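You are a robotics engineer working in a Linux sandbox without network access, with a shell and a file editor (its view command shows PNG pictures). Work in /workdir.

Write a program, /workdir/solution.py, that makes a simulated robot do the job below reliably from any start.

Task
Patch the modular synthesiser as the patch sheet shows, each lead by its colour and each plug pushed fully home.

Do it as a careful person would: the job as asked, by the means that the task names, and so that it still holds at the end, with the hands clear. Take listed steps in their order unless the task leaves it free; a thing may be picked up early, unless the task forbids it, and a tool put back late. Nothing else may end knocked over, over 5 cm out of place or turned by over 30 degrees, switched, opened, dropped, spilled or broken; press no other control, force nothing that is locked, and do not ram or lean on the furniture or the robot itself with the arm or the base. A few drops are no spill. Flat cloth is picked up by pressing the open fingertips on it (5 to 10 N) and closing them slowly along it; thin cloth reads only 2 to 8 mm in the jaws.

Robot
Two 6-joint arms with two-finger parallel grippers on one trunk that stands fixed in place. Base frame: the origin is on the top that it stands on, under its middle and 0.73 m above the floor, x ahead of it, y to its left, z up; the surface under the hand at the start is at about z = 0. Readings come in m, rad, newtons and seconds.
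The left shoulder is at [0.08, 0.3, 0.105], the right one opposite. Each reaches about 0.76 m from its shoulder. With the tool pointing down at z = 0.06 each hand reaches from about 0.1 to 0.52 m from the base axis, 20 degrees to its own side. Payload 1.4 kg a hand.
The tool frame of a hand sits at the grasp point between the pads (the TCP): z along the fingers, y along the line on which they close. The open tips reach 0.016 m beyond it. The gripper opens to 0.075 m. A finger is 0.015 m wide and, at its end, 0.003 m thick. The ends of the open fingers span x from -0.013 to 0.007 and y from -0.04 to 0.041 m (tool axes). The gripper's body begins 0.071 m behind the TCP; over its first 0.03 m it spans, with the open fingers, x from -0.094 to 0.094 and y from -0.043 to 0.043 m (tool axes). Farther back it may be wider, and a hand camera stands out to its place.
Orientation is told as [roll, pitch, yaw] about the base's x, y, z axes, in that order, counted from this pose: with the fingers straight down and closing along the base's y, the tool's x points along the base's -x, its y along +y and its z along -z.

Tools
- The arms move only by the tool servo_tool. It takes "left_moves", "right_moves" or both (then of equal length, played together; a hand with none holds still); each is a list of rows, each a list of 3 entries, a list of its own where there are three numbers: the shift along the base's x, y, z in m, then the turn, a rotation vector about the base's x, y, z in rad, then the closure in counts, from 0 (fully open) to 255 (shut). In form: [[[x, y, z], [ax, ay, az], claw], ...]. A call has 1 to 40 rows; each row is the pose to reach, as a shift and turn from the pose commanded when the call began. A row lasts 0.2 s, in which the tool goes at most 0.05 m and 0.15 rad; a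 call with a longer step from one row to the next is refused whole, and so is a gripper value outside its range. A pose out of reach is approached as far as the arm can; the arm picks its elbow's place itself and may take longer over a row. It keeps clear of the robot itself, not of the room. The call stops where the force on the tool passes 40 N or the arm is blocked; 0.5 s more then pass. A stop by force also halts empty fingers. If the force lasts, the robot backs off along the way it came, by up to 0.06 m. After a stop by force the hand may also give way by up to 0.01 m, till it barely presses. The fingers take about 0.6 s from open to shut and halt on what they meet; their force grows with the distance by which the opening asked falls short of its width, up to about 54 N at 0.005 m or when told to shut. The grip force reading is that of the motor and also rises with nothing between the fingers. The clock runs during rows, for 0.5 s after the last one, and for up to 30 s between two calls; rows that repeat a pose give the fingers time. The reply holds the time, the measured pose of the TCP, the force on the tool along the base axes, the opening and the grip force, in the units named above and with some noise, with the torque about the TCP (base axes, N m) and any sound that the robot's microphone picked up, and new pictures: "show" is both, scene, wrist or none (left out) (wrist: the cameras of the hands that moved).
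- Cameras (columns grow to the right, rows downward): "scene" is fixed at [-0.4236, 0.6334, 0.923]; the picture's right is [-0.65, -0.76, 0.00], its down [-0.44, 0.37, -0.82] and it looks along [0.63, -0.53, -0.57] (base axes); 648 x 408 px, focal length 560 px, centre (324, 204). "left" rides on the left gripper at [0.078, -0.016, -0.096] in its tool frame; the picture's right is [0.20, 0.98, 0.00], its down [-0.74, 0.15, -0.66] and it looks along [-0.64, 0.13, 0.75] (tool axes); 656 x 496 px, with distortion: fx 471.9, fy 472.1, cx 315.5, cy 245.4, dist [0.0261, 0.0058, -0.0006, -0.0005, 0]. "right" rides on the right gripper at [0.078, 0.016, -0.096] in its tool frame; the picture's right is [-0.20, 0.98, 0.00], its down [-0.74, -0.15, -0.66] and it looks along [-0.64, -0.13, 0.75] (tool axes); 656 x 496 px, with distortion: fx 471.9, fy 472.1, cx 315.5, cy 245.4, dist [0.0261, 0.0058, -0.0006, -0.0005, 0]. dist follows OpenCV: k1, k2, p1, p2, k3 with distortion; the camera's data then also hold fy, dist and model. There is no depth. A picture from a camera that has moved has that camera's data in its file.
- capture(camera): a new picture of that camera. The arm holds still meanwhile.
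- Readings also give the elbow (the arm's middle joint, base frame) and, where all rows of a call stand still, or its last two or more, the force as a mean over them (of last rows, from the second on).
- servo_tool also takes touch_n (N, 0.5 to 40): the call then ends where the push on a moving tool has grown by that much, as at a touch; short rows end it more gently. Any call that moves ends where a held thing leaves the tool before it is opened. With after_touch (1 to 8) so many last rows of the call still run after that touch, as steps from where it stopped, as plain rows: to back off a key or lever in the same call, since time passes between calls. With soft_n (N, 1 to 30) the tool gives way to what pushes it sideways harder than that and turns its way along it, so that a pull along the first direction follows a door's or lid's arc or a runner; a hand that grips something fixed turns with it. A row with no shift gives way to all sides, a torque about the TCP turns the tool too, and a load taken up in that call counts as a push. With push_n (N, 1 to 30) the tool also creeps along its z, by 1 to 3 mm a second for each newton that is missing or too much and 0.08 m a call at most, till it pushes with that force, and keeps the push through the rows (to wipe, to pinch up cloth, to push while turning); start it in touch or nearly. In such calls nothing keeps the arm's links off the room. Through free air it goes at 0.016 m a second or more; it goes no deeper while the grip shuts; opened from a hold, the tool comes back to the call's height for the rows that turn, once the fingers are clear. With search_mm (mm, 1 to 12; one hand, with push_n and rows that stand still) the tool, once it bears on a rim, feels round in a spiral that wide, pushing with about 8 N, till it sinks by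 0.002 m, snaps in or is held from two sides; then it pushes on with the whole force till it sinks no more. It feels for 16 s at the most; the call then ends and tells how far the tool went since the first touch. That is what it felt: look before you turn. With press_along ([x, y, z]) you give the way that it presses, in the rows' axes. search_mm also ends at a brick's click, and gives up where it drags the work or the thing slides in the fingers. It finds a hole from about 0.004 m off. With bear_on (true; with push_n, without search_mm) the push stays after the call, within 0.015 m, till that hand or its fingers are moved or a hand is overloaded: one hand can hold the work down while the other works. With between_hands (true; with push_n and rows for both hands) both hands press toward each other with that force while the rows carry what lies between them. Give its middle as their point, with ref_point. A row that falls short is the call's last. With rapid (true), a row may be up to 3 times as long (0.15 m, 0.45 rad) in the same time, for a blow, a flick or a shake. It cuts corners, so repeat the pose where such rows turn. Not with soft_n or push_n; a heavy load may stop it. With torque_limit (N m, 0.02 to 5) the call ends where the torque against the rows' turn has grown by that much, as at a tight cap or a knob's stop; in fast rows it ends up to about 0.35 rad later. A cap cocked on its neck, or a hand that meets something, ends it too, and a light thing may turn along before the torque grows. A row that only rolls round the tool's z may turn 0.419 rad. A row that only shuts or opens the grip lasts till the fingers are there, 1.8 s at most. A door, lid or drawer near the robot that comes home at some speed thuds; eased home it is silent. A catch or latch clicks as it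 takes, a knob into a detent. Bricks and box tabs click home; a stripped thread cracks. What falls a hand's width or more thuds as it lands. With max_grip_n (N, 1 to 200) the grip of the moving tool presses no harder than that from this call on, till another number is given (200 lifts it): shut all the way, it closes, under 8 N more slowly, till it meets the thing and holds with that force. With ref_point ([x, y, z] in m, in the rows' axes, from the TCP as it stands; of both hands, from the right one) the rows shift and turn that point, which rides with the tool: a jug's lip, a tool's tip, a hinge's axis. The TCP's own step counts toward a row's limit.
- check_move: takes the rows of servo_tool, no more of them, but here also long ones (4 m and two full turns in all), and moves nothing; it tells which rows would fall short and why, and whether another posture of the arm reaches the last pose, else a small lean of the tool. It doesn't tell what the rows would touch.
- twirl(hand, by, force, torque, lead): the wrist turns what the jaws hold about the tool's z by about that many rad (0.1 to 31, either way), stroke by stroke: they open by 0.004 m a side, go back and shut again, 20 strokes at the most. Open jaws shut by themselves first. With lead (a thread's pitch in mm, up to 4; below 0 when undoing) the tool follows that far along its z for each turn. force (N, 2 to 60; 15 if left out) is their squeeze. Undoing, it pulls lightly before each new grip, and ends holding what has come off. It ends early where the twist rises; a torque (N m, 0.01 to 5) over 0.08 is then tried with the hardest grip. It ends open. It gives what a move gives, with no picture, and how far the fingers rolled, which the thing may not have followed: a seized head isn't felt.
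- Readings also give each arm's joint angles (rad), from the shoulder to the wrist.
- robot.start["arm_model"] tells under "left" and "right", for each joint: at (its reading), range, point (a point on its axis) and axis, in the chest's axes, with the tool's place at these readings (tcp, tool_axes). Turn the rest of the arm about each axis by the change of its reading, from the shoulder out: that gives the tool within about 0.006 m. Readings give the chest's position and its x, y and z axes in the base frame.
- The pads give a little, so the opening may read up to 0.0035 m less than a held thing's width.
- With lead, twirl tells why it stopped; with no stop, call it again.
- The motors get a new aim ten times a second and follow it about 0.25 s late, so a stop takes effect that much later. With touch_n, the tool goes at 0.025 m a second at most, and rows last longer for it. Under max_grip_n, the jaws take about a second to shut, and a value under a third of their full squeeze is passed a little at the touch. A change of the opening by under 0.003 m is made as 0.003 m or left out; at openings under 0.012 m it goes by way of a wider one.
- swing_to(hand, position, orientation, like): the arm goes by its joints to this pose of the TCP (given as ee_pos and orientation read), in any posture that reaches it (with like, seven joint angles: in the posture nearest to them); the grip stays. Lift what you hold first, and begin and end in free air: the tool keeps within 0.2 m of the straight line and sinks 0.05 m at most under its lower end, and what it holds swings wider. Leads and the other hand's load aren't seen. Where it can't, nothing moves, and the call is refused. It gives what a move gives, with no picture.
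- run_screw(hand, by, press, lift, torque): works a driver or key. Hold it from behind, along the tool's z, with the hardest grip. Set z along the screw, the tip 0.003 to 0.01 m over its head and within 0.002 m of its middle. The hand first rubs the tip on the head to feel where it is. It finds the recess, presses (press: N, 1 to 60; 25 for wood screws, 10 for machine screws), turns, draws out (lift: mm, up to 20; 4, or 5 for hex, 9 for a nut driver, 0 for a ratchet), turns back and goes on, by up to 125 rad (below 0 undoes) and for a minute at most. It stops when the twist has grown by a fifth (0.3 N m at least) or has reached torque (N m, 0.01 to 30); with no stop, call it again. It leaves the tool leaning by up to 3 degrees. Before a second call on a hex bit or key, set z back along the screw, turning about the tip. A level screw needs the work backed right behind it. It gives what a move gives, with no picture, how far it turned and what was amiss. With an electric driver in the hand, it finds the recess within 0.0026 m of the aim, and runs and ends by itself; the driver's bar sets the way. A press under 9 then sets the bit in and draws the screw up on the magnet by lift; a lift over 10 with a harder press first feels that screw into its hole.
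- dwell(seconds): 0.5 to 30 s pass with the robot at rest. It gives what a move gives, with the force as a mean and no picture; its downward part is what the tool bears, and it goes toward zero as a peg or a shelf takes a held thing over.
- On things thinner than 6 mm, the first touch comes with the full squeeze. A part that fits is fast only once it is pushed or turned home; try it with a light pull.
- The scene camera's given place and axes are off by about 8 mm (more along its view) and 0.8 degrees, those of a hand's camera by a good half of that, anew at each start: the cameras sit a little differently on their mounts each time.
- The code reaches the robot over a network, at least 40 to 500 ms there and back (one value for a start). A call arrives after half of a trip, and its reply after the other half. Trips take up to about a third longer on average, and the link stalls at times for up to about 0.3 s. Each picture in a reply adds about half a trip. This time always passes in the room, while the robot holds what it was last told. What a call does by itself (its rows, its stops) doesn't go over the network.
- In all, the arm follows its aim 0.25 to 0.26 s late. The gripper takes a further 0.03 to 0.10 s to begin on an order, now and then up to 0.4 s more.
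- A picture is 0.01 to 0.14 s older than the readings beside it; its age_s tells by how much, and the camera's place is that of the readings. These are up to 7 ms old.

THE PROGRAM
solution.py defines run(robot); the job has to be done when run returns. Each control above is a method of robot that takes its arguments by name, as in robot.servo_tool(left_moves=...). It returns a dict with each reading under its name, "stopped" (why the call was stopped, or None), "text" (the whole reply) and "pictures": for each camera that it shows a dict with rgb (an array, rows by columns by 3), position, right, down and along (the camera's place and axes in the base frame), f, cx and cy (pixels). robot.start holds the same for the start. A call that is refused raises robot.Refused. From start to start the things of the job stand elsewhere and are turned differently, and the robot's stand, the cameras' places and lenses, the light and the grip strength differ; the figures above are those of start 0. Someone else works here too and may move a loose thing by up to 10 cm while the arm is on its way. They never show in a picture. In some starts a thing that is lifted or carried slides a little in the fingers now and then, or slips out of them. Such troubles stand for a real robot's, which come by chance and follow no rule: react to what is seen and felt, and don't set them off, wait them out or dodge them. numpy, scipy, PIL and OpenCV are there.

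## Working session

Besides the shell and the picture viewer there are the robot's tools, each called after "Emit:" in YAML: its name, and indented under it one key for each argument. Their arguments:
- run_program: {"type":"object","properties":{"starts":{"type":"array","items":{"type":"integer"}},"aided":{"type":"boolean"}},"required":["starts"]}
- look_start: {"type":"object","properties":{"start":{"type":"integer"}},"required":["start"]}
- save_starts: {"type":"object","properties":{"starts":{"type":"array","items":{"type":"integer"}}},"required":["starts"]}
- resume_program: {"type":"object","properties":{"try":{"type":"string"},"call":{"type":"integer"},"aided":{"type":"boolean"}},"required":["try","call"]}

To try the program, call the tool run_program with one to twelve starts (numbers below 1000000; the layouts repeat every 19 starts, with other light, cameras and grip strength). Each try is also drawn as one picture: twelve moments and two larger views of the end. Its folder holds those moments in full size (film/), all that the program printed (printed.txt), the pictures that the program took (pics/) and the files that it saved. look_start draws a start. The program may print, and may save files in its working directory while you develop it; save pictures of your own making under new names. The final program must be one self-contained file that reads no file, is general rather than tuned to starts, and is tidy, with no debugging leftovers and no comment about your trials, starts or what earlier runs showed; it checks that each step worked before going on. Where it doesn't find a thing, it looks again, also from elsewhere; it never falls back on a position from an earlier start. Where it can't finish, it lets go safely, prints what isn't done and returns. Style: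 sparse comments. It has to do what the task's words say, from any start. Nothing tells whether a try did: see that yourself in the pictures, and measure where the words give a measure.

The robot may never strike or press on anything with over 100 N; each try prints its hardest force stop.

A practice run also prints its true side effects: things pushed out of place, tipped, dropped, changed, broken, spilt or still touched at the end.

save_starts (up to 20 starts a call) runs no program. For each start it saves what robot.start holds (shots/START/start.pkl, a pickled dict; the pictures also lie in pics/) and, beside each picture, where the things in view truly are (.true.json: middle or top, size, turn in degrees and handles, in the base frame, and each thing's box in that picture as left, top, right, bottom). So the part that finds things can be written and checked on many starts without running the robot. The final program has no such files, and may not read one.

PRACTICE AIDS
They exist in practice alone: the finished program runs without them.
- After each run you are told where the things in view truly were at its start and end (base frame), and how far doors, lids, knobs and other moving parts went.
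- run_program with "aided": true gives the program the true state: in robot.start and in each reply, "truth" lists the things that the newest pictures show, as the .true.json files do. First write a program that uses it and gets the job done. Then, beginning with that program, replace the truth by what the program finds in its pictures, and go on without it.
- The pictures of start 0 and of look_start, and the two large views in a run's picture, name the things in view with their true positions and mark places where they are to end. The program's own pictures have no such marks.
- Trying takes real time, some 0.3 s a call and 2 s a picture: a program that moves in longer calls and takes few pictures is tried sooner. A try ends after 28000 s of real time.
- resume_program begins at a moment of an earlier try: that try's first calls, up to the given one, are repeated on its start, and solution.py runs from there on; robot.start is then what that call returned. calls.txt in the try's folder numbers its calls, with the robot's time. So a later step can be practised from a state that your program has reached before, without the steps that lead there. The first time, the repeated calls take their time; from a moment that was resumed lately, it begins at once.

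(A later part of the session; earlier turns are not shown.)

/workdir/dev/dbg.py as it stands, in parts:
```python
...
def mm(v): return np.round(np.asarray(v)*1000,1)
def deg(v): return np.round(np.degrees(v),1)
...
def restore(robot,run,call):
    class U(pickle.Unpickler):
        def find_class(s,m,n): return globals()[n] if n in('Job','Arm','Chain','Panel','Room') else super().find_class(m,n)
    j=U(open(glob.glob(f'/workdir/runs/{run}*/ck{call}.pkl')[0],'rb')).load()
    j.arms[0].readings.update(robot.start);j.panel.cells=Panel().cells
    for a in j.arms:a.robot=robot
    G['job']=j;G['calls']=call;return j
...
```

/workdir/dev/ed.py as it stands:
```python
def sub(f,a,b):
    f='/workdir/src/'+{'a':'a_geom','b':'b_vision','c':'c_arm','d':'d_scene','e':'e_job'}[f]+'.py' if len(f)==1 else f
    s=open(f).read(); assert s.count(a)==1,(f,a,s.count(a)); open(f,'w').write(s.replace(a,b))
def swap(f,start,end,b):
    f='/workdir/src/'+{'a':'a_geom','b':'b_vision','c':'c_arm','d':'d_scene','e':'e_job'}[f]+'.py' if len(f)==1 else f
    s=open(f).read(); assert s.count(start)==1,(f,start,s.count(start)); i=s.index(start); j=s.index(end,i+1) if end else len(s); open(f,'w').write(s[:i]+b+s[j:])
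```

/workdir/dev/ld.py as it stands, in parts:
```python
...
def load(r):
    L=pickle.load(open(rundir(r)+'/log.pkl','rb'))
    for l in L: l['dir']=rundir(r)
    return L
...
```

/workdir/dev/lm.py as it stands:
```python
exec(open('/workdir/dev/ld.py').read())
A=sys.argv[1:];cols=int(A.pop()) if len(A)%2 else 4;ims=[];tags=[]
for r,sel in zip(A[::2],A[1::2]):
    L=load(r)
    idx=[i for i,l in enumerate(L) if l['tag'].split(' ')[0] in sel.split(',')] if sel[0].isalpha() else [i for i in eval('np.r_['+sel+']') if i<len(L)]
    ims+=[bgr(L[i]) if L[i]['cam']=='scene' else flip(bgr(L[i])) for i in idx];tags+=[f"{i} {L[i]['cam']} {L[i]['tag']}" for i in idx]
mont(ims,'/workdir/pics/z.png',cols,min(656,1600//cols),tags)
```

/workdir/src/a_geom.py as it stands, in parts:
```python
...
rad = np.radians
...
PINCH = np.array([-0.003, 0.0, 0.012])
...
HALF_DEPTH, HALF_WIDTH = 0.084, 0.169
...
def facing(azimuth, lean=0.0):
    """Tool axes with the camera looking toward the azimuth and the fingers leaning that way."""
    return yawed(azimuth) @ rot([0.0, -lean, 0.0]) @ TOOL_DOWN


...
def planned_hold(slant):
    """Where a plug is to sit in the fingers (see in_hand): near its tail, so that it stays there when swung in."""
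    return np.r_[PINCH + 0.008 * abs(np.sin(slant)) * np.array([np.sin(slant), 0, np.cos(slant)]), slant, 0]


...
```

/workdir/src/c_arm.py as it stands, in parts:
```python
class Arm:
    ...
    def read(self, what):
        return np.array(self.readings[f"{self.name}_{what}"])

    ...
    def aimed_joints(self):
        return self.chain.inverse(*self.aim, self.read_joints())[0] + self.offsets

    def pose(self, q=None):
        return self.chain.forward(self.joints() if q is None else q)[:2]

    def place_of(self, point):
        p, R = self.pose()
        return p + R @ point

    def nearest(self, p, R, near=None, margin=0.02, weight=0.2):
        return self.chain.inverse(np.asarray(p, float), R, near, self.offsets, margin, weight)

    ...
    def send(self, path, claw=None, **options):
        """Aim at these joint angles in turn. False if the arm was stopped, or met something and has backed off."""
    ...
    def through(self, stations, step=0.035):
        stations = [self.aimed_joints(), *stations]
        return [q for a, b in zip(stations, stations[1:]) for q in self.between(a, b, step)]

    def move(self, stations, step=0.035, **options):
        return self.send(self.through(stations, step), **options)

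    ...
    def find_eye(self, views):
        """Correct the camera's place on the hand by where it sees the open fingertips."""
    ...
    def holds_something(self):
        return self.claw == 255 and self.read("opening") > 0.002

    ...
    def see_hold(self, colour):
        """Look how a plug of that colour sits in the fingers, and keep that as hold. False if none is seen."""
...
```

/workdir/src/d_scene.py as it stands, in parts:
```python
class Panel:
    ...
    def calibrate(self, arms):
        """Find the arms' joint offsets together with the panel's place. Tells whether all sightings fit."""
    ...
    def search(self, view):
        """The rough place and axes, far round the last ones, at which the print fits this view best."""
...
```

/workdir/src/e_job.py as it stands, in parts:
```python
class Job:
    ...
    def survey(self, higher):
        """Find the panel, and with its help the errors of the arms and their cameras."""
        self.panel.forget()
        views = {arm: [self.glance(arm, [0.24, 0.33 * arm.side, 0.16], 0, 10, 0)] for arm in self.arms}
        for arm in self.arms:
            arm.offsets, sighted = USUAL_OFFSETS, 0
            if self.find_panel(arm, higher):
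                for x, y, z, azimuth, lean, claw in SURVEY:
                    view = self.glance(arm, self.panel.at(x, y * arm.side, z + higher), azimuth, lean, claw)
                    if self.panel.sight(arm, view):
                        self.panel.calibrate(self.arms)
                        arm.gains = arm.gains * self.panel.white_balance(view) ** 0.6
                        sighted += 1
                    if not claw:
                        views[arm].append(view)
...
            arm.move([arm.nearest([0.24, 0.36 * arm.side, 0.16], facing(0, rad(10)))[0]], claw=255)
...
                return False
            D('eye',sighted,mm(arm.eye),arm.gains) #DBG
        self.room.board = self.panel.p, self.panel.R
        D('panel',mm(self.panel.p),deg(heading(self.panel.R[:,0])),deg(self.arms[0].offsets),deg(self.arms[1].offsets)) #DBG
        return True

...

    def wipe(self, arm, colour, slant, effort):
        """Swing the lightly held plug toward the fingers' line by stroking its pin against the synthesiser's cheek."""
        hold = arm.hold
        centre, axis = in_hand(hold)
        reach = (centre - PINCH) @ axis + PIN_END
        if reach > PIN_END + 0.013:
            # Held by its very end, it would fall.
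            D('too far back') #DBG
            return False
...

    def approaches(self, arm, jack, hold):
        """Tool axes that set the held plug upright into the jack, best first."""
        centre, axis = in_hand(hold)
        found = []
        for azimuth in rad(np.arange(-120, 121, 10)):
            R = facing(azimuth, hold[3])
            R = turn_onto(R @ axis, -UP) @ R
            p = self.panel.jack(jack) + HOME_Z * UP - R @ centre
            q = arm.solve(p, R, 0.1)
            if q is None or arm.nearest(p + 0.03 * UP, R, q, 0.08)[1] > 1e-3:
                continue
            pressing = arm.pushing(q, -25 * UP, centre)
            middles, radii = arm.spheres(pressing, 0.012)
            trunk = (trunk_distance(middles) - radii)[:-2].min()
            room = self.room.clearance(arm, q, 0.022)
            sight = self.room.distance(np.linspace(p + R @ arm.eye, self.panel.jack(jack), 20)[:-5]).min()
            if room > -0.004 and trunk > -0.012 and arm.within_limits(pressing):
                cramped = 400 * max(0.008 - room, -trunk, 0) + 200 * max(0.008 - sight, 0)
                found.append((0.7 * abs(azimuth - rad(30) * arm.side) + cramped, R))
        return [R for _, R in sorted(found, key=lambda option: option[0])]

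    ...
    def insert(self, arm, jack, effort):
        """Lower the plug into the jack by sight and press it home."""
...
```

```bash
cd /workdir && python3 - <<'E'
import sys;sys.path.insert(0,'dev')
from ed import *
sub('e','''            arm.move([arm.nearest([0.24, 0.36 * arm.side, 0.16], facing(0, rad(10)))[0]], claw=255)
            if sighted < 3 or not arm.find_eye(views[arm]) or not self.panel.calibrate(self.arms):
''','''            measured = sighted >= 3 and arm.find_eye(views[arm])
            arm.move([arm.nearest([0.24, 0.36 * arm.side, 0.16], facing(0, rad(10)))[0]], claw=255)
            if not measured or not self.panel.calibrate(self.arms):
''')
E
cat dev/x38.py; grep -n "left the tool" -B2 -A2 runs/041_start113/notes.txt | grep -v "RESYNC\|^--" | cut -c1-110 | head -34
```

```text
_send2=Arm.send
def send2(self,path,claw=None,**o):
    path=list(path)
    if sys._getframe(1).f_code.co_name=='wipe' and G.get('light'):
        G['light']=0;j=G['job']
        for q in [self.aimed_joints()]+path:
            _send2(self,[q]);h=self.hold.copy();self.see_hold(G['colour']);self.hold=h
            D('   row',mm(j.panel.local(self.place_of(PINCH))-[0,HALF_WIDTH*self.side,0]),deg(np.arcsin(-self.pose()[1][2,0])),self.read('contact_force'),self.read('gripper_force'))
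            if not self.holds_something(): break
        return True
    if o.get('max_grip_n',200)<20: G['light']=1
    return _send2(self,path,claw,**o)
Arm.send=send2
def main(robot):
    j=restore(robot,'037_start64',154)
    Job.carry=lambda *a:(_ for _ in ()).throw(ValueError('x'))
    for k in range(2): j.attempt(j.advance,j.arms[0],'yellow')
143-[86 c280 t555] hold [ 2.7 -0.8 15.6] [84.1 -0.1] 35.3 [1. 1. 1. 0. 0.] 0.0106 
144-[87 c282 t561] wipe (0.045, array([ 5., 13.])) 26 found [-2.2 -0.4 -2.8]
145:[87 c285 t572] said stopped in row 15 (right hand): the held thing left the tool; the commanded pose is no
147-[87 c285 t572]    wiped [ 49.  -12.7  -5.8] 6.7 [ 0.1 -0.8  0.1] 15.2 0.0
273-[157 c501 t972] hold [ 1.2 -0.9 14. ] [60.4 -0.4] 36.1 [1. 1. 1. 0. 0.] 0.0107 
274-[158 c503 t976] wipe (0.045, array([ 5. , 15.4])) 26 found [-3.1 -0.3 -2.9]
275:[158 c506 t986] said stopped in row 14 (right hand): the held thing left the tool; the commanded pose is n
277-[158 c506 t986]    wiped [ 48.5 -13.   -3.4] 7 [0.2 0.5 0.3] 17.0 0.0
371-[216 c666 t1261] hold [ 1.8 -0.4 17.6] [60.4  0.7] 39.3 [1. 1. 1. 0. 0.] 0.0107 
372-[217 c668 t1265] wipe (0.045, array([ 5. , 15.4])) 26 found [-1.8  0.5 -2.4]
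373:[217 c671 t1275] said stopped in row 14 (right hand): the held thing left the tool; the commanded pose is 
375-[217 c671 t1275]    wiped [ 49.2 -12.7  -4.9] 8.7 [ 0.1 -0.7  0.7] 19.0 0.0
387-[225 c694 t1320] hold [ 5.6 -0.5 11.6] [83.1 -0.9] 36.9 [1. 1. 1. 0. 0.] 0.0108 
388-[226 c696 t1325] wipe (0.045, array([ 5., 13.])) 26 found [-2.3 -0.9 -2.4]
389:[226 c699 t1335] said stopped in row 15 (right hand): the held thing left the tool; the commanded pose is 
391-[226 c699 t1335]    wiped [ 47.5 -12.5  -3.9] 7.4 [ 1.4 -0.6  0.4] 20.4 0.0
416-[240 c743 t1413] hold [ 4.6 -0.6 16.5] [70.5 -0.5] 38.3 [1. 1. 1. 0. 0.] 0.0107 
417-[241 c745 t1418] wipe (0.045, array([ 5., 13.])) 26 found [-2.2 -0.5 -2.1]
418:[241 c748 t1427] said stopped in row 13 (right hand): the held thing left the tool; the commanded pose is 
420-[241 c748 t1427]    wiped [47.8 -8.8 -2.1] 8.6 [-0.1 -2.1 -0.8] 18.7 0.0
535-[308 c963 t1841] hold [ 0.3 -0.8 16.2] [83.2  0.3] 37.6 [1. 1. 1. 0. 0.] 0.0106 
536-[309 c965 t1846] wipe (0.045, array([ 5., 13.])) 26 found [-3.4 -0.2 -2.3]
537:[309 c968 t1856] said stopped in row 16 (right hand): the held thing left the tool; the commanded pose is 
539-[309 c968 t1856]    wiped [ 46.6 -13.1  -4.4] 7.7 [ 0.9 -0.2  0.5] 16.4 0.0
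549-[316 c987 t1891] hold [ 3.4 -0.7 19.1] [61.1 -0.2] 40.1 [1. 1. 1. 0. 0.] 0.0106 
550-[317 c989 t1896] wipe (0.045, array([ 5. , 16.1])) 26 found [-3.  -0.7 -2.6]
551:[317 c992 t1905] said stopped in row 13 (right hand): the held thing left the tool; the commanded pose is 
553-[317 c992 t1905]    wiped [ 51.2 -12.4  -2.8] 9.6 [ 0.   0.9 -0.9] 19.5 0.0
640-[371 c1140 t2159] hold [-5.5 -0.6 16.5] [44.   0.1] 35.8 [1. 1. 1. 0. 0.] 0.0107 
641-[372 c1142 t2163] wipe (0.045, array([5., 0.])) 26 found [-3.4 -0.6 -2.4]
642:[372 c1145 t2173] said stopped in row 14 (right hand): the held thing left the tool; the commanded pose is
644-[372 c1145 t2173]    wiped [ 46.3 -12.   -2.9] 5.2 [-0.1  0.1  0.4] 18.9 0.0
```

```bash
cd /workdir && cat > dev/t78.py <<'E'
import re,sys,glob,numpy as np,collections
C=collections.defaultdict(lambda:[0,0])
for f in sorted(sum((glob.glob(f'/workdir/runs/{p}*/notes.txt') for p in sys.argv[1:]),[])):
    if 'start100' in f: continue
    N=open(f).read().split('\n');snaps=collections.Counter();col=None
    for i,n in enumerate(N):
        m=re.search(r'CHECKPOINT \d+ (\w+)',n)
        if m: col=m[1]
        if 'snap' in n: snaps[col]+=1
        m=re.search(r'\] wipe \((\S+), array\(\[(.*?)\]\)\) (\S+) found \[',n)
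        if m:
            w=[x for x in N[i+1:i+5] if 'wiped' in x]
            if not w: continue
            side='L' if float(re.search(r'wiped \[(.*?)\]',w[0])[1].split()[1])>0 else 'R'
            d=any('left the tool' in x for x in N[i+1:i+4])
            for k in((col,side,min(snaps[col],1)),('x',side,m[1]),('nth',side,min(snaps[col],1))): C[k][0]+=d;C[k][1]+=1
print('  '.join(f'{k[0]}{k[1]}{k[2]}:{v[0]}/{v[1]}' for k,v in sorted(C.items(),key=str)))
E
python3 dev/t78.py 040 041; python3 dev/t78.py 034 035 036 037
cat > dev/x42.py <<'E'
def main(robot):
    P=eval(open('/workdir/dev/par.txt').read())
    j=restore(robot,P['run'],P['ck']);a=j.arms[P['arm']];G['colour']=P['colour']
    m=[m for m in pickle.load(open(f"/workdir/runs/{P['run']}/mov.pkl",'rb')) if m['call']==P['call']][0]
    a.aim=a.pose(m['a']-a.offsets);a.claw=255;a.hold=planned_hold(rad(65))
    a.see_hold(P['colour'])
    src=open('/workdir/src/e_job.py').read();src=src[src.index('    def wipe'):src.index('    def approaches')]
    for x,y in P['subs']:
        assert x in src;src=src.replace(x,y)
    ns={};exec('if 1:\n'+src,globals(),ns);ns['wipe'](j,a,P['colour'],rad(26),0)
    print('\n'.join(n[:110] for n in NOTES if 'RESYNC' not in n))
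E
echo "dict(run='041_start113',ck=489,call=502,arm=1,colour='blue',subs=[])" > dev/par.txt; sh dev/mk.sh dev/x42.py
```

```text
blueR0:0/19  blueR1:12/34  greenL1:3/6  greenR0:0/19  greenR1:4/23  nthL0:1/60  nthL1:5/67  nthR0:0/57  nthR1:17/77  orangeR0:0/19  orangeR1:1/20  purpleL0:0/19  purpleL1:1/22  redL0:0/19  redL1:0/19  xL0.0:3/86  xL0.045:3/41  xR0.0:3/59  xR0.045:14/75  yellowL0:1/22  yellowL1:1/20
blueR0:0/22  blueR1:1/26  greenR0:4/26  greenR1:3/24  nthL0:9/77  nthL1:7/76  nthR0:4/69  nthR1:13/90  orangeR0:0/21  orangeR1:9/40  purpleL0:0/22  purpleL1:2/25  redL0:0/22  redL1:0/24  xL0.0:6/99  xL0.045:10/54  xR0.0:3/59  xR0.045:14/100  yellowL0:9/33  yellowL1:5/27
```

Emit:
resume_program:
  try: "041_start113"
  call: 502
  aided: true

```text
start 113: the program ran to its end; ended at 991 s after 8 calls; force stops 0; side effects: synth blue lead a is still touched; synth blue lead is still touched; picture: runs/042_start113/film.png
truly, at the start (base frame, m): red patch lead middle [0.512, 0.414, 0.003]; yellow patch lead middle [0.657, -0.363, 0.003]; yellow patch plug middle [0.61, -0.278, 0.006], turned -154.0 degrees; yellow patch plug middle [0.648, -0.259, 0.006], turned -154.0 degrees; blue patch lead middle [0.515, -0.385, 0.003]; blue patch plug middle [0.517, -0.282, 0.006], turned 167.0 degrees; blue patch plug middle [0.558, -0.292, 0.006], turned 167.0 degrees; green patch lead middle [0.453, 0.395, 0.003]; green patch plug middle [0.429, 0.296, 0.006], turned 178.0 degrees; green patch plug middle [0.471, 0.294, 0.006], turned 178.0 degrees; orange patch lead middle [0.453, -0.345, 0.003]; orange patch plug middle [0.429, -0.245, 0.006], turned -178.0 degrees; orange patch plug middle [0.471, -0.244, 0.006], turned -178.0 degrees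; purple patch lead middle [0.58, 0.408, 0.003]; cooler swing button middle [0.377, -0.619, 0.03], slid to -0.0 (shut 0.0, open 0.001); modular synthesiser middle [0.3, 0.027, 0.037], turned -94.0 degrees
truly, at the end (base frame, m): red patch lead middle [0.364, 0.079, 0.094]; yellow patch lead middle [0.353, 0.048, 0.091]; blue patch lead middle [0.354, -0.168, 0.108]; blue patch plug middle [0.326, -0.231, 0.054], turned -150.0 degrees; green patch lead middle [0.291, -0.002, 0.087]; green patch plug middle [0.286, 0.055, 0.063], turned -59.0 degrees; green patch plug middle [0.275, -0.101, 0.063], turned -166.0 degrees; orange patch lead middle [0.453, -0.345, 0.003]; orange patch plug middle [0.429, -0.245, 0.006], turned -178.0 degrees; orange patch plug middle [0.471, -0.244, 0.006], turned -178.0 degrees; purple patch lead middle [0.58, 0.408, 0.003]; modular synthesiser middle [0.299, 0.028, 0.037], turned -94.0 degrees; brown work board middle [0.299, 0.027, 0.004], turned -94.0 degrees; patch sheet middle [0.557, 0.02, 0.133], turned -88.0 degrees; cooler swing button middle [0.377, -0.619, 0.03], slid to -0.0 (shut 0.0, open 0.001); cooler cool button middle [0.348, -0.65, 0.03], slid to -0.0 (shut 0.0, open 0.001)
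truly, parts that move: cooler swing button slides from 0 (shut) to 1 (open) mm: -0 at the start, -0 to -0 on the way, -0 at the end; cooler cool button slides from 0 (shut) to 1 (open) mm: -0 at the start, -0 to -0 on the way, -0 at the end
[1 c490 t0] hold [ 2.1 -0.8 12.7] [60.5 -1.2] 36.6 [1. 1. 1. 0. 0.] 0.0107 true 69.0
[2 c492 t979] wipe (0.045, array([ 5. , 15.5])) 26 found [-3.4 -0.2 -2.6]
[2 c495 t988]    wiped [44.6 -8.9 -3.8] 5.9 [ 3.6 -1.4  0.5] 4.7 0.0115
[3 c497 t991] hold [-7.4 -0.9 21.3] [39.   0.2] 36.7 [1. 1. 1. 0. 0.] 0.0104 true 37.5
```

```bash
cd /workdir && python3 dev/lm.py 041_start113 157,216,225,240,308,316,371,164,325 3; echo "dict(run='041_start113',ck=655,call=667,arm=1,colour='blue',subs=[])" > dev/par.txt
```

```text
(no output)
```

View /workdir/pics/z.png

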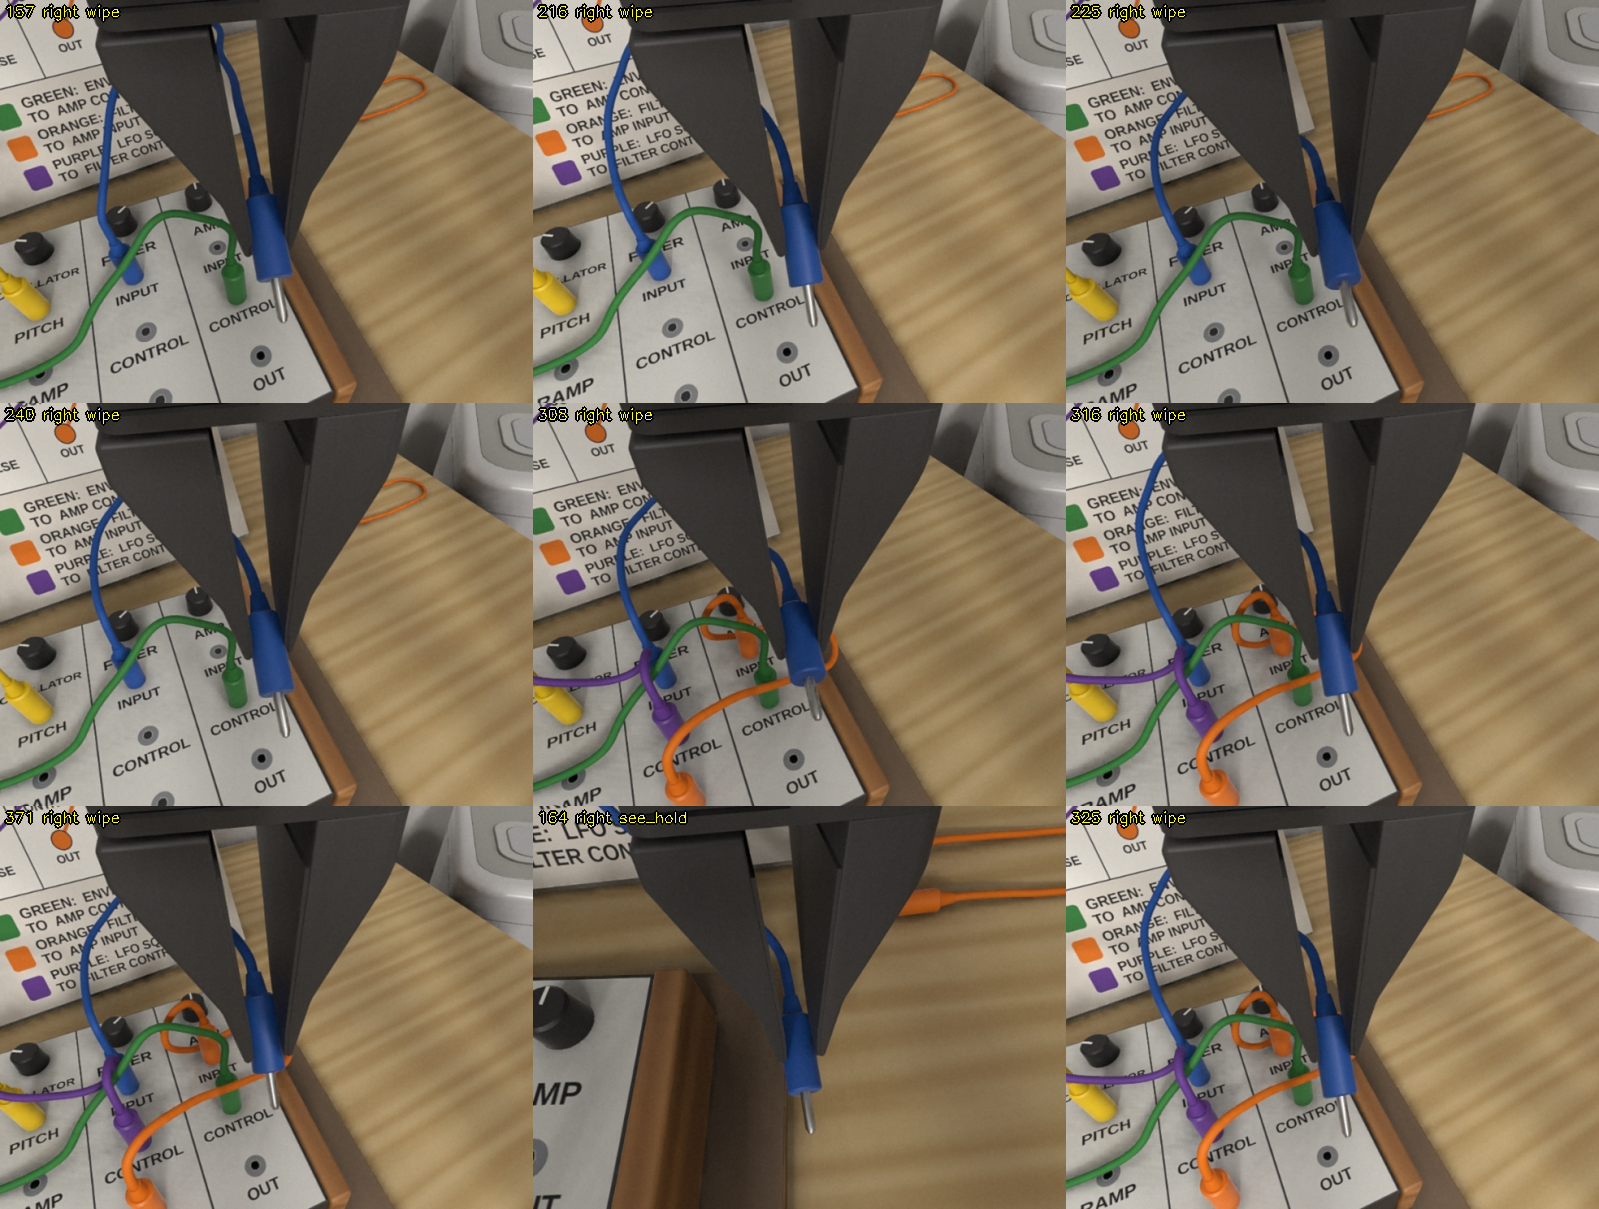

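Emit:
resume_program:
  try: "041_start113"
  call: 667
  aided: true

```text
start 113: the program ran to its end; ended at 1280 s after 8 calls; force stops 0; side effects: none; picture: runs/043_start113/film.png
truly, at the start (base frame, m): red patch lead middle [0.512, 0.414, 0.003]; yellow patch lead middle [0.657, -0.363, 0.003]; yellow patch plug middle [0.61, -0.278, 0.006], turned -154.0 degrees; yellow patch plug middle [0.648, -0.259, 0.006], turned -154.0 degrees; blue patch lead middle [0.515, -0.385, 0.003]; blue patch plug middle [0.517, -0.282, 0.006], turned 167.0 degrees; blue patch plug middle [0.558, -0.292, 0.006], turned 167.0 degrees; green patch lead middle [0.453, 0.395, 0.003]; green patch plug middle [0.429, 0.296, 0.006], turned 178.0 degrees; green patch plug middle [0.471, 0.294, 0.006], turned 178.0 degrees; orange patch lead middle [0.453, -0.345, 0.003]; orange patch plug middle [0.429, -0.245, 0.006], turned -178.0 degrees; orange patch plug middle [0.471, -0.244, 0.006], turned -178.0 degrees; purple patch lead middle [0.58, 0.408, 0.003]; cooler swing button middle [0.377, -0.619, 0.03], slid to -0.0 (shut 0.0, open 0.001); modular synthesiser middle [0.3, 0.027, 0.037], turned -94.0 degrees
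truly, at the end (base frame, m): red patch lead middle [0.364, 0.08, 0.094]; red patch plug middle [0.323, 0.053, 0.063], turned 98.0 degrees; yellow patch lead middle [0.353, 0.05, 0.091]; blue patch lead middle [0.386, -0.094, 0.043]; blue patch plug middle [0.358, -0.212, 0.006], turned 117.0 degrees; green patch lead middle [0.291, 0.0, 0.088]; orange patch lead middle [0.453, -0.345, 0.003]; orange patch plug middle [0.429, -0.245, 0.006], turned -178.0 degrees; orange patch plug middle [0.471, -0.244, 0.006], turned -178.0 degrees; purple patch lead middle [0.58, 0.408, 0.003]; purple patch plug middle [0.606, 0.309, 0.006], turned -154.0 degrees; purple patch plug middle [0.643, 0.328, 0.006], turned -154.0 degrees; modular synthesiser middle [0.299, 0.028, 0.037], turned -94.0 degrees; brown work board middle [0.299, 0.028, 0.004], turned -94.0 degrees; patch sheet middle [0.557, 0.02, 0.133], turned -88.0 degrees; cooler swing button middle [0.377, -0.619, 0.03], slid to -0.0 (shut 0.0, open 0.001)
truly, parts that move: cooler swing button slides from 0 (shut) to 1 (open) mm: -0 at the start, -0 to -0 on the way, -0 at the end; cooler cool button slides from 0 (shut) to 1 (open) mm: -0 at the start, -0 to -0 on the way, -0 at the end
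[1 c656 t0] hold [ 1.2 -0.6 18.2] [57.8  0.2] 38.7 [1. 1. 1. 0. 0.] 0.0107 true 60.5
[2 c658 t1268] wipe (0.045, array([ 5. , 12.8])) 26 found [-2.2  0.7 -2.5]
[2 c661 t1277] said stopped in row 14 (right hand): the held thing left the tool; the commanded pose is now th
[2 c661 t1277]    wiped [ 47.2 -12.7  -3.5] 7.4 [-0.8  0.   1.2] 17.3 0.0
[3 c663 t1279] hold [-14.9  -0.4  -0.1] [39.5  1. ] 18.2 [0. 0. 0. 0. 0.] 0.0
```

```bash
cd /workdir && echo "dict(run='041_start113',ck=655,call=667,arm=1,colour='blue',subs=[('max(2 - effort, 1)','4')])" > dev/par.txt
```

```text
(no output)
```

Emit:
resume_program:
  try: "041_start113"
  call: 667
  aided: true

```text
start 113: the program ran to its end; ended at 1280 s after 8 calls; force stops 0; side effects: none; picture: runs/044_start113/film.png
truly, at the start (base frame, m): red patch lead middle [0.512, 0.414, 0.003]; yellow patch lead middle [0.657, -0.363, 0.003]; yellow patch plug middle [0.61, -0.278, 0.006], turned -154.0 degrees; yellow patch plug middle [0.648, -0.259, 0.006], turned -154.0 degrees; blue patch lead middle [0.515, -0.385, 0.003]; blue patch plug middle [0.517, -0.282, 0.006], turned 167.0 degrees; blue patch plug middle [0.558, -0.292, 0.006], turned 167.0 degrees; green patch lead middle [0.453, 0.395, 0.003]; green patch plug middle [0.429, 0.296, 0.006], turned 178.0 degrees; green patch plug middle [0.471, 0.294, 0.006], turned 178.0 degrees; orange patch lead middle [0.453, -0.345, 0.003]; orange patch plug middle [0.429, -0.245, 0.006], turned -178.0 degrees; orange patch plug middle [0.471, -0.244, 0.006], turned -178.0 degrees; purple patch lead middle [0.58, 0.408, 0.003]; cooler swing button middle [0.377, -0.619, 0.03], slid to -0.0 (shut 0.0, open 0.001); modular synthesiser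 middle [0.3, 0.027, 0.037], turned -94.0 degrees
truly, at the end (base frame, m): red patch lead middle [0.364, 0.08, 0.094]; red patch plug middle [0.323, 0.053, 0.063], turned 98.0 degrees; yellow patch lead middle [0.353, 0.05, 0.091]; blue patch lead middle [0.388, -0.081, 0.051]; green patch lead middle [0.291, 0.0, 0.088]; orange patch lead middle [0.453, -0.345, 0.003]; orange patch plug middle [0.429, -0.245, 0.006], turned -178.0 degrees; orange patch plug middle [0.471, -0.244, 0.006], turned -178.0 degrees; purple patch lead middle [0.58, 0.408, 0.003]; purple patch plug middle [0.606, 0.309, 0.006], turned -154.0 degrees; purple patch plug middle [0.643, 0.328, 0.006], turned -154.0 degrees; modular synthesiser middle [0.299, 0.029, 0.037], turned -94.0 degrees; brown work board middle [0.299, 0.028, 0.004], turned -94.0 degrees; patch sheet middle [0.557, 0.02, 0.133], turned -88.0 degrees; cooler swing button middle [0.377, -0.619, 0.03], slid to -0.0 (shut 0.0, open 0.001); cooler cool button middle [0.348, -0.65, 0.03], slid to -0.0 (shut 0.0, open 0.001)
truly, parts that move: cooler swing button slides from 0 (shut) to 1 (open) mm: -0 at the start, -0 to -0 on the way, -0 at the end; cooler cool button slides from 0 (shut) to 1 (open) mm: -0 at the start, -0 to -0 on the way, -0 at the end
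[1 c656 t0] hold [ 1.3 -0.6 18.1] [57.8  0.1] 38.9 [1. 1. 1. 0. 0.] 0.0107 true 60.5
[2 c658 t1268] wipe (0.045, array([ 5. , 12.8])) 26 found [-2.2  0.7 -2.5]
[2 c661 t1278] said stopped in row 14 (right hand): the held thing left the tool; the commanded pose is now th
[2 c661 t1278]    wiped [ 47.7 -12.4  -3.1] 6.8 [-0.7 -0.9 -0.4] 19.7 0.0
[3 c663 t1280] hold [-14.6  -0.1  -0.5] [39.4  0.8] 18 [0. 0. 0. 0. 0.] 0.0
```

```bash
cd /workdir && cat > dev/par.txt <<'E'
dict(run='041_start113',ck=655,call=667,arm=1,colour='blue',subs=[('arm.move(path[2:], 0.005)','''for q in [arm.aimed_joints()]+arm.through(path[2:], 0.005):
                arm.send([q]);arm.see_hold(colour);NOTES[-1]=NOTES[-1].split('hold')[1].replace('[1. 1. 1. 0. 0.]','')+f" {mm((arm.place_of(PINCH)-found[0])@found[1]-[0,HALF_WIDTH*arm.side,0])[1:]} {deg(np.arcsin(-arm.pose()[1][2,0]))} {arm.read('contact_force')[1:]}"
                if not arm.holds_something(): break''')])
E
```

```text
(no output)
```

Emit:
resume_program:
  try: "041_start113"
  call: 667
  aided: true

```text
start 113: the program ran to its end; ended at 1308 s after 37 calls; force stops 0; side effects: synth blue lead a is still touched; synth blue lead is still touched; picture: runs/045_start113/film.png
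truly, at the start (base frame, m): red patch lead middle [0.512, 0.414, 0.003]; yellow patch lead middle [0.657, -0.363, 0.003]; yellow patch plug middle [0.61, -0.278, 0.006], turned -154.0 degrees; yellow patch plug middle [0.648, -0.259, 0.006], turned -154.0 degrees; blue patch lead middle [0.515, -0.385, 0.003]; blue patch plug middle [0.517, -0.282, 0.006], turned 167.0 degrees; blue patch plug middle [0.558, -0.292, 0.006], turned 167.0 degrees; green patch lead middle [0.453, 0.395, 0.003]; green patch plug middle [0.429, 0.296, 0.006], turned 178.0 degrees; green patch plug middle [0.471, 0.294, 0.006], turned 178.0 degrees; orange patch lead middle [0.453, -0.345, 0.003]; orange patch plug middle [0.429, -0.245, 0.006], turned -178.0 degrees; orange patch plug middle [0.471, -0.244, 0.006], turned -178.0 degrees; purple patch lead middle [0.58, 0.408, 0.003]; cooler swing button middle [0.377, -0.619, 0.03], slid to -0.0 (shut 0.0, open 0.001); modular synthesiser middle [0.3, 0.027, 0.037], turned -94.0 degrees
truly, at the end (base frame, m): red patch lead middle [0.364, 0.08, 0.094]; red patch plug middle [0.323, 0.053, 0.063], turned 98.0 degrees; yellow patch lead middle [0.353, 0.05, 0.092]; blue patch lead middle [0.361, -0.158, 0.091]; blue patch plug middle [0.325, -0.228, 0.053], turned -77.0 degrees; green patch lead middle [0.291, 0.0, 0.088]; orange patch lead middle [0.453, -0.345, 0.003]; orange patch plug middle [0.429, -0.245, 0.006], turned -178.0 degrees; orange patch plug middle [0.471, -0.244, 0.006], turned -178.0 degrees; purple patch lead middle [0.58, 0.408, 0.003]; purple patch plug middle [0.606, 0.309, 0.006], turned -154.0 degrees; purple patch plug middle [0.643, 0.328, 0.006], turned -154.0 degrees; modular synthesiser middle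 [0.299, 0.029, 0.037], turned -94.0 degrees; brown work board middle [0.299, 0.028, 0.004], turned -94.0 degrees; patch sheet middle [0.557, 0.02, 0.133], turned -88.0 degrees; cooler swing button middle [0.377, -0.619, 0.03], slid to -0.0 (shut 0.0, open 0.001)
truly, parts that move: cooler swing button slides from 0 (shut) to 1 (open) mm: -0 at the start, -0 to -0 on the way, -0 at the end
[1 c656 t0] hold [ 1.3 -0.6 18.2] [57.7  0.1] 38.9 [1. 1. 1. 0. 0.] 0.0107 true 60.5
[2 c658 t1268] wipe (0.045, array([ 5. , 12.7])) 26 found [-2.2  0.7 -2.5]
 [ 0.3 -0.7 19.3] [51.5 -0.2] 32.6  0.0115 true 61.5 [-42.2  -9.8] 12.4 [-0.9  0. ]
 [ 1.3 -0.6 17.8] [67.2  0.5] 31.6  0.0115 true 61.5 [-39.6 -12.2] 12.6 [-3.  -0.9]
 [-4.  -1.3 23.3] [60.1  0.3] 30.4  0.0115 true 61.5 [-35.8 -12.2] 12.6 [-2.1 -1.5]
 [-1.3 -0.1 10. ] [58.5  0.8] 27.2  0.0115 true 61.5 [-31.3 -11.8] 12.6 [-3.7 -0.7]
 [-5.7 -0.2  8.9] [55.2  0.9] 28  0.0115 true 62.0 [-26.9 -12.2] 12.8 [-2.8 -0.7]
 [-6.6 -0.2  8.2] [56.  1.] 28.9  0.0115 true 62.0 [-25.5 -12.2] 13.0 [-4.  -0.4]
 [-6.7 -0.1  6.8] [54.3  0.9] 29.1  0.0115 true 62.0 [-24.6 -11.8] 13.8 [-3.6 -1.3]
 [-8.2 -0.4  9.2] [55.   0.7] 29.5  0.0115 true 60.0 [-23.3 -10.7] 14.2 [-4.7 -0.6]
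 [-9.9 -0.8 11.9] [53.1  0.8] 29.2  0.0116 true 54.5 [-20.7  -7.7] 14.3 [-3.1 -0.3]
 [-8.7 -0.7 10.5] [46.2  0.5] 29.9  0.0116 true 49.5 [-18.   -5.2] 14.5 [-3.3 -1.3]
 [-10.6  -0.8  12.6] [45.8  0.9] 29.4  0.0116 true 44.5 [-15.3  -3.3] 14.7 [-4.8 -1.6]
 [-11.6  -0.7  10.8] [44.6  0.6] 29.1  0.0116 true 40.0 [-12.6  -3.1] 12.9 [1.  0.8]
 [-13.1  -1.   11.1] [45.8 -0.2] 28.4  0.0116 true 33.0 [-9.7 -2.8] 10.1 [-0.4 -0.4]
 [-12.3  -0.6  10.1] [46.1  1. ] 27.5  0.0116 true 31.0 [-9.1 -3.1] 8.1 [-1.9 -0.2]
 [-13.3  -0.6  11.4] [50.7  1.2] 27.8  0.0116 true 29.0 [-8.6 -3.2] 6.2 [-1.2 -1.5]
[17 c690 t1304]    wiped [44.7 -8.6 -3.2] 6.2 [ 2.4 -1.2 -1.5] 4.8 0.0116
[18 c692 t1308] hold [-4.1 -0.8 22.3] [30.4 -0.2] 35 [1. 1. 1. 0. 0.] 0.0107 true 29.5
```

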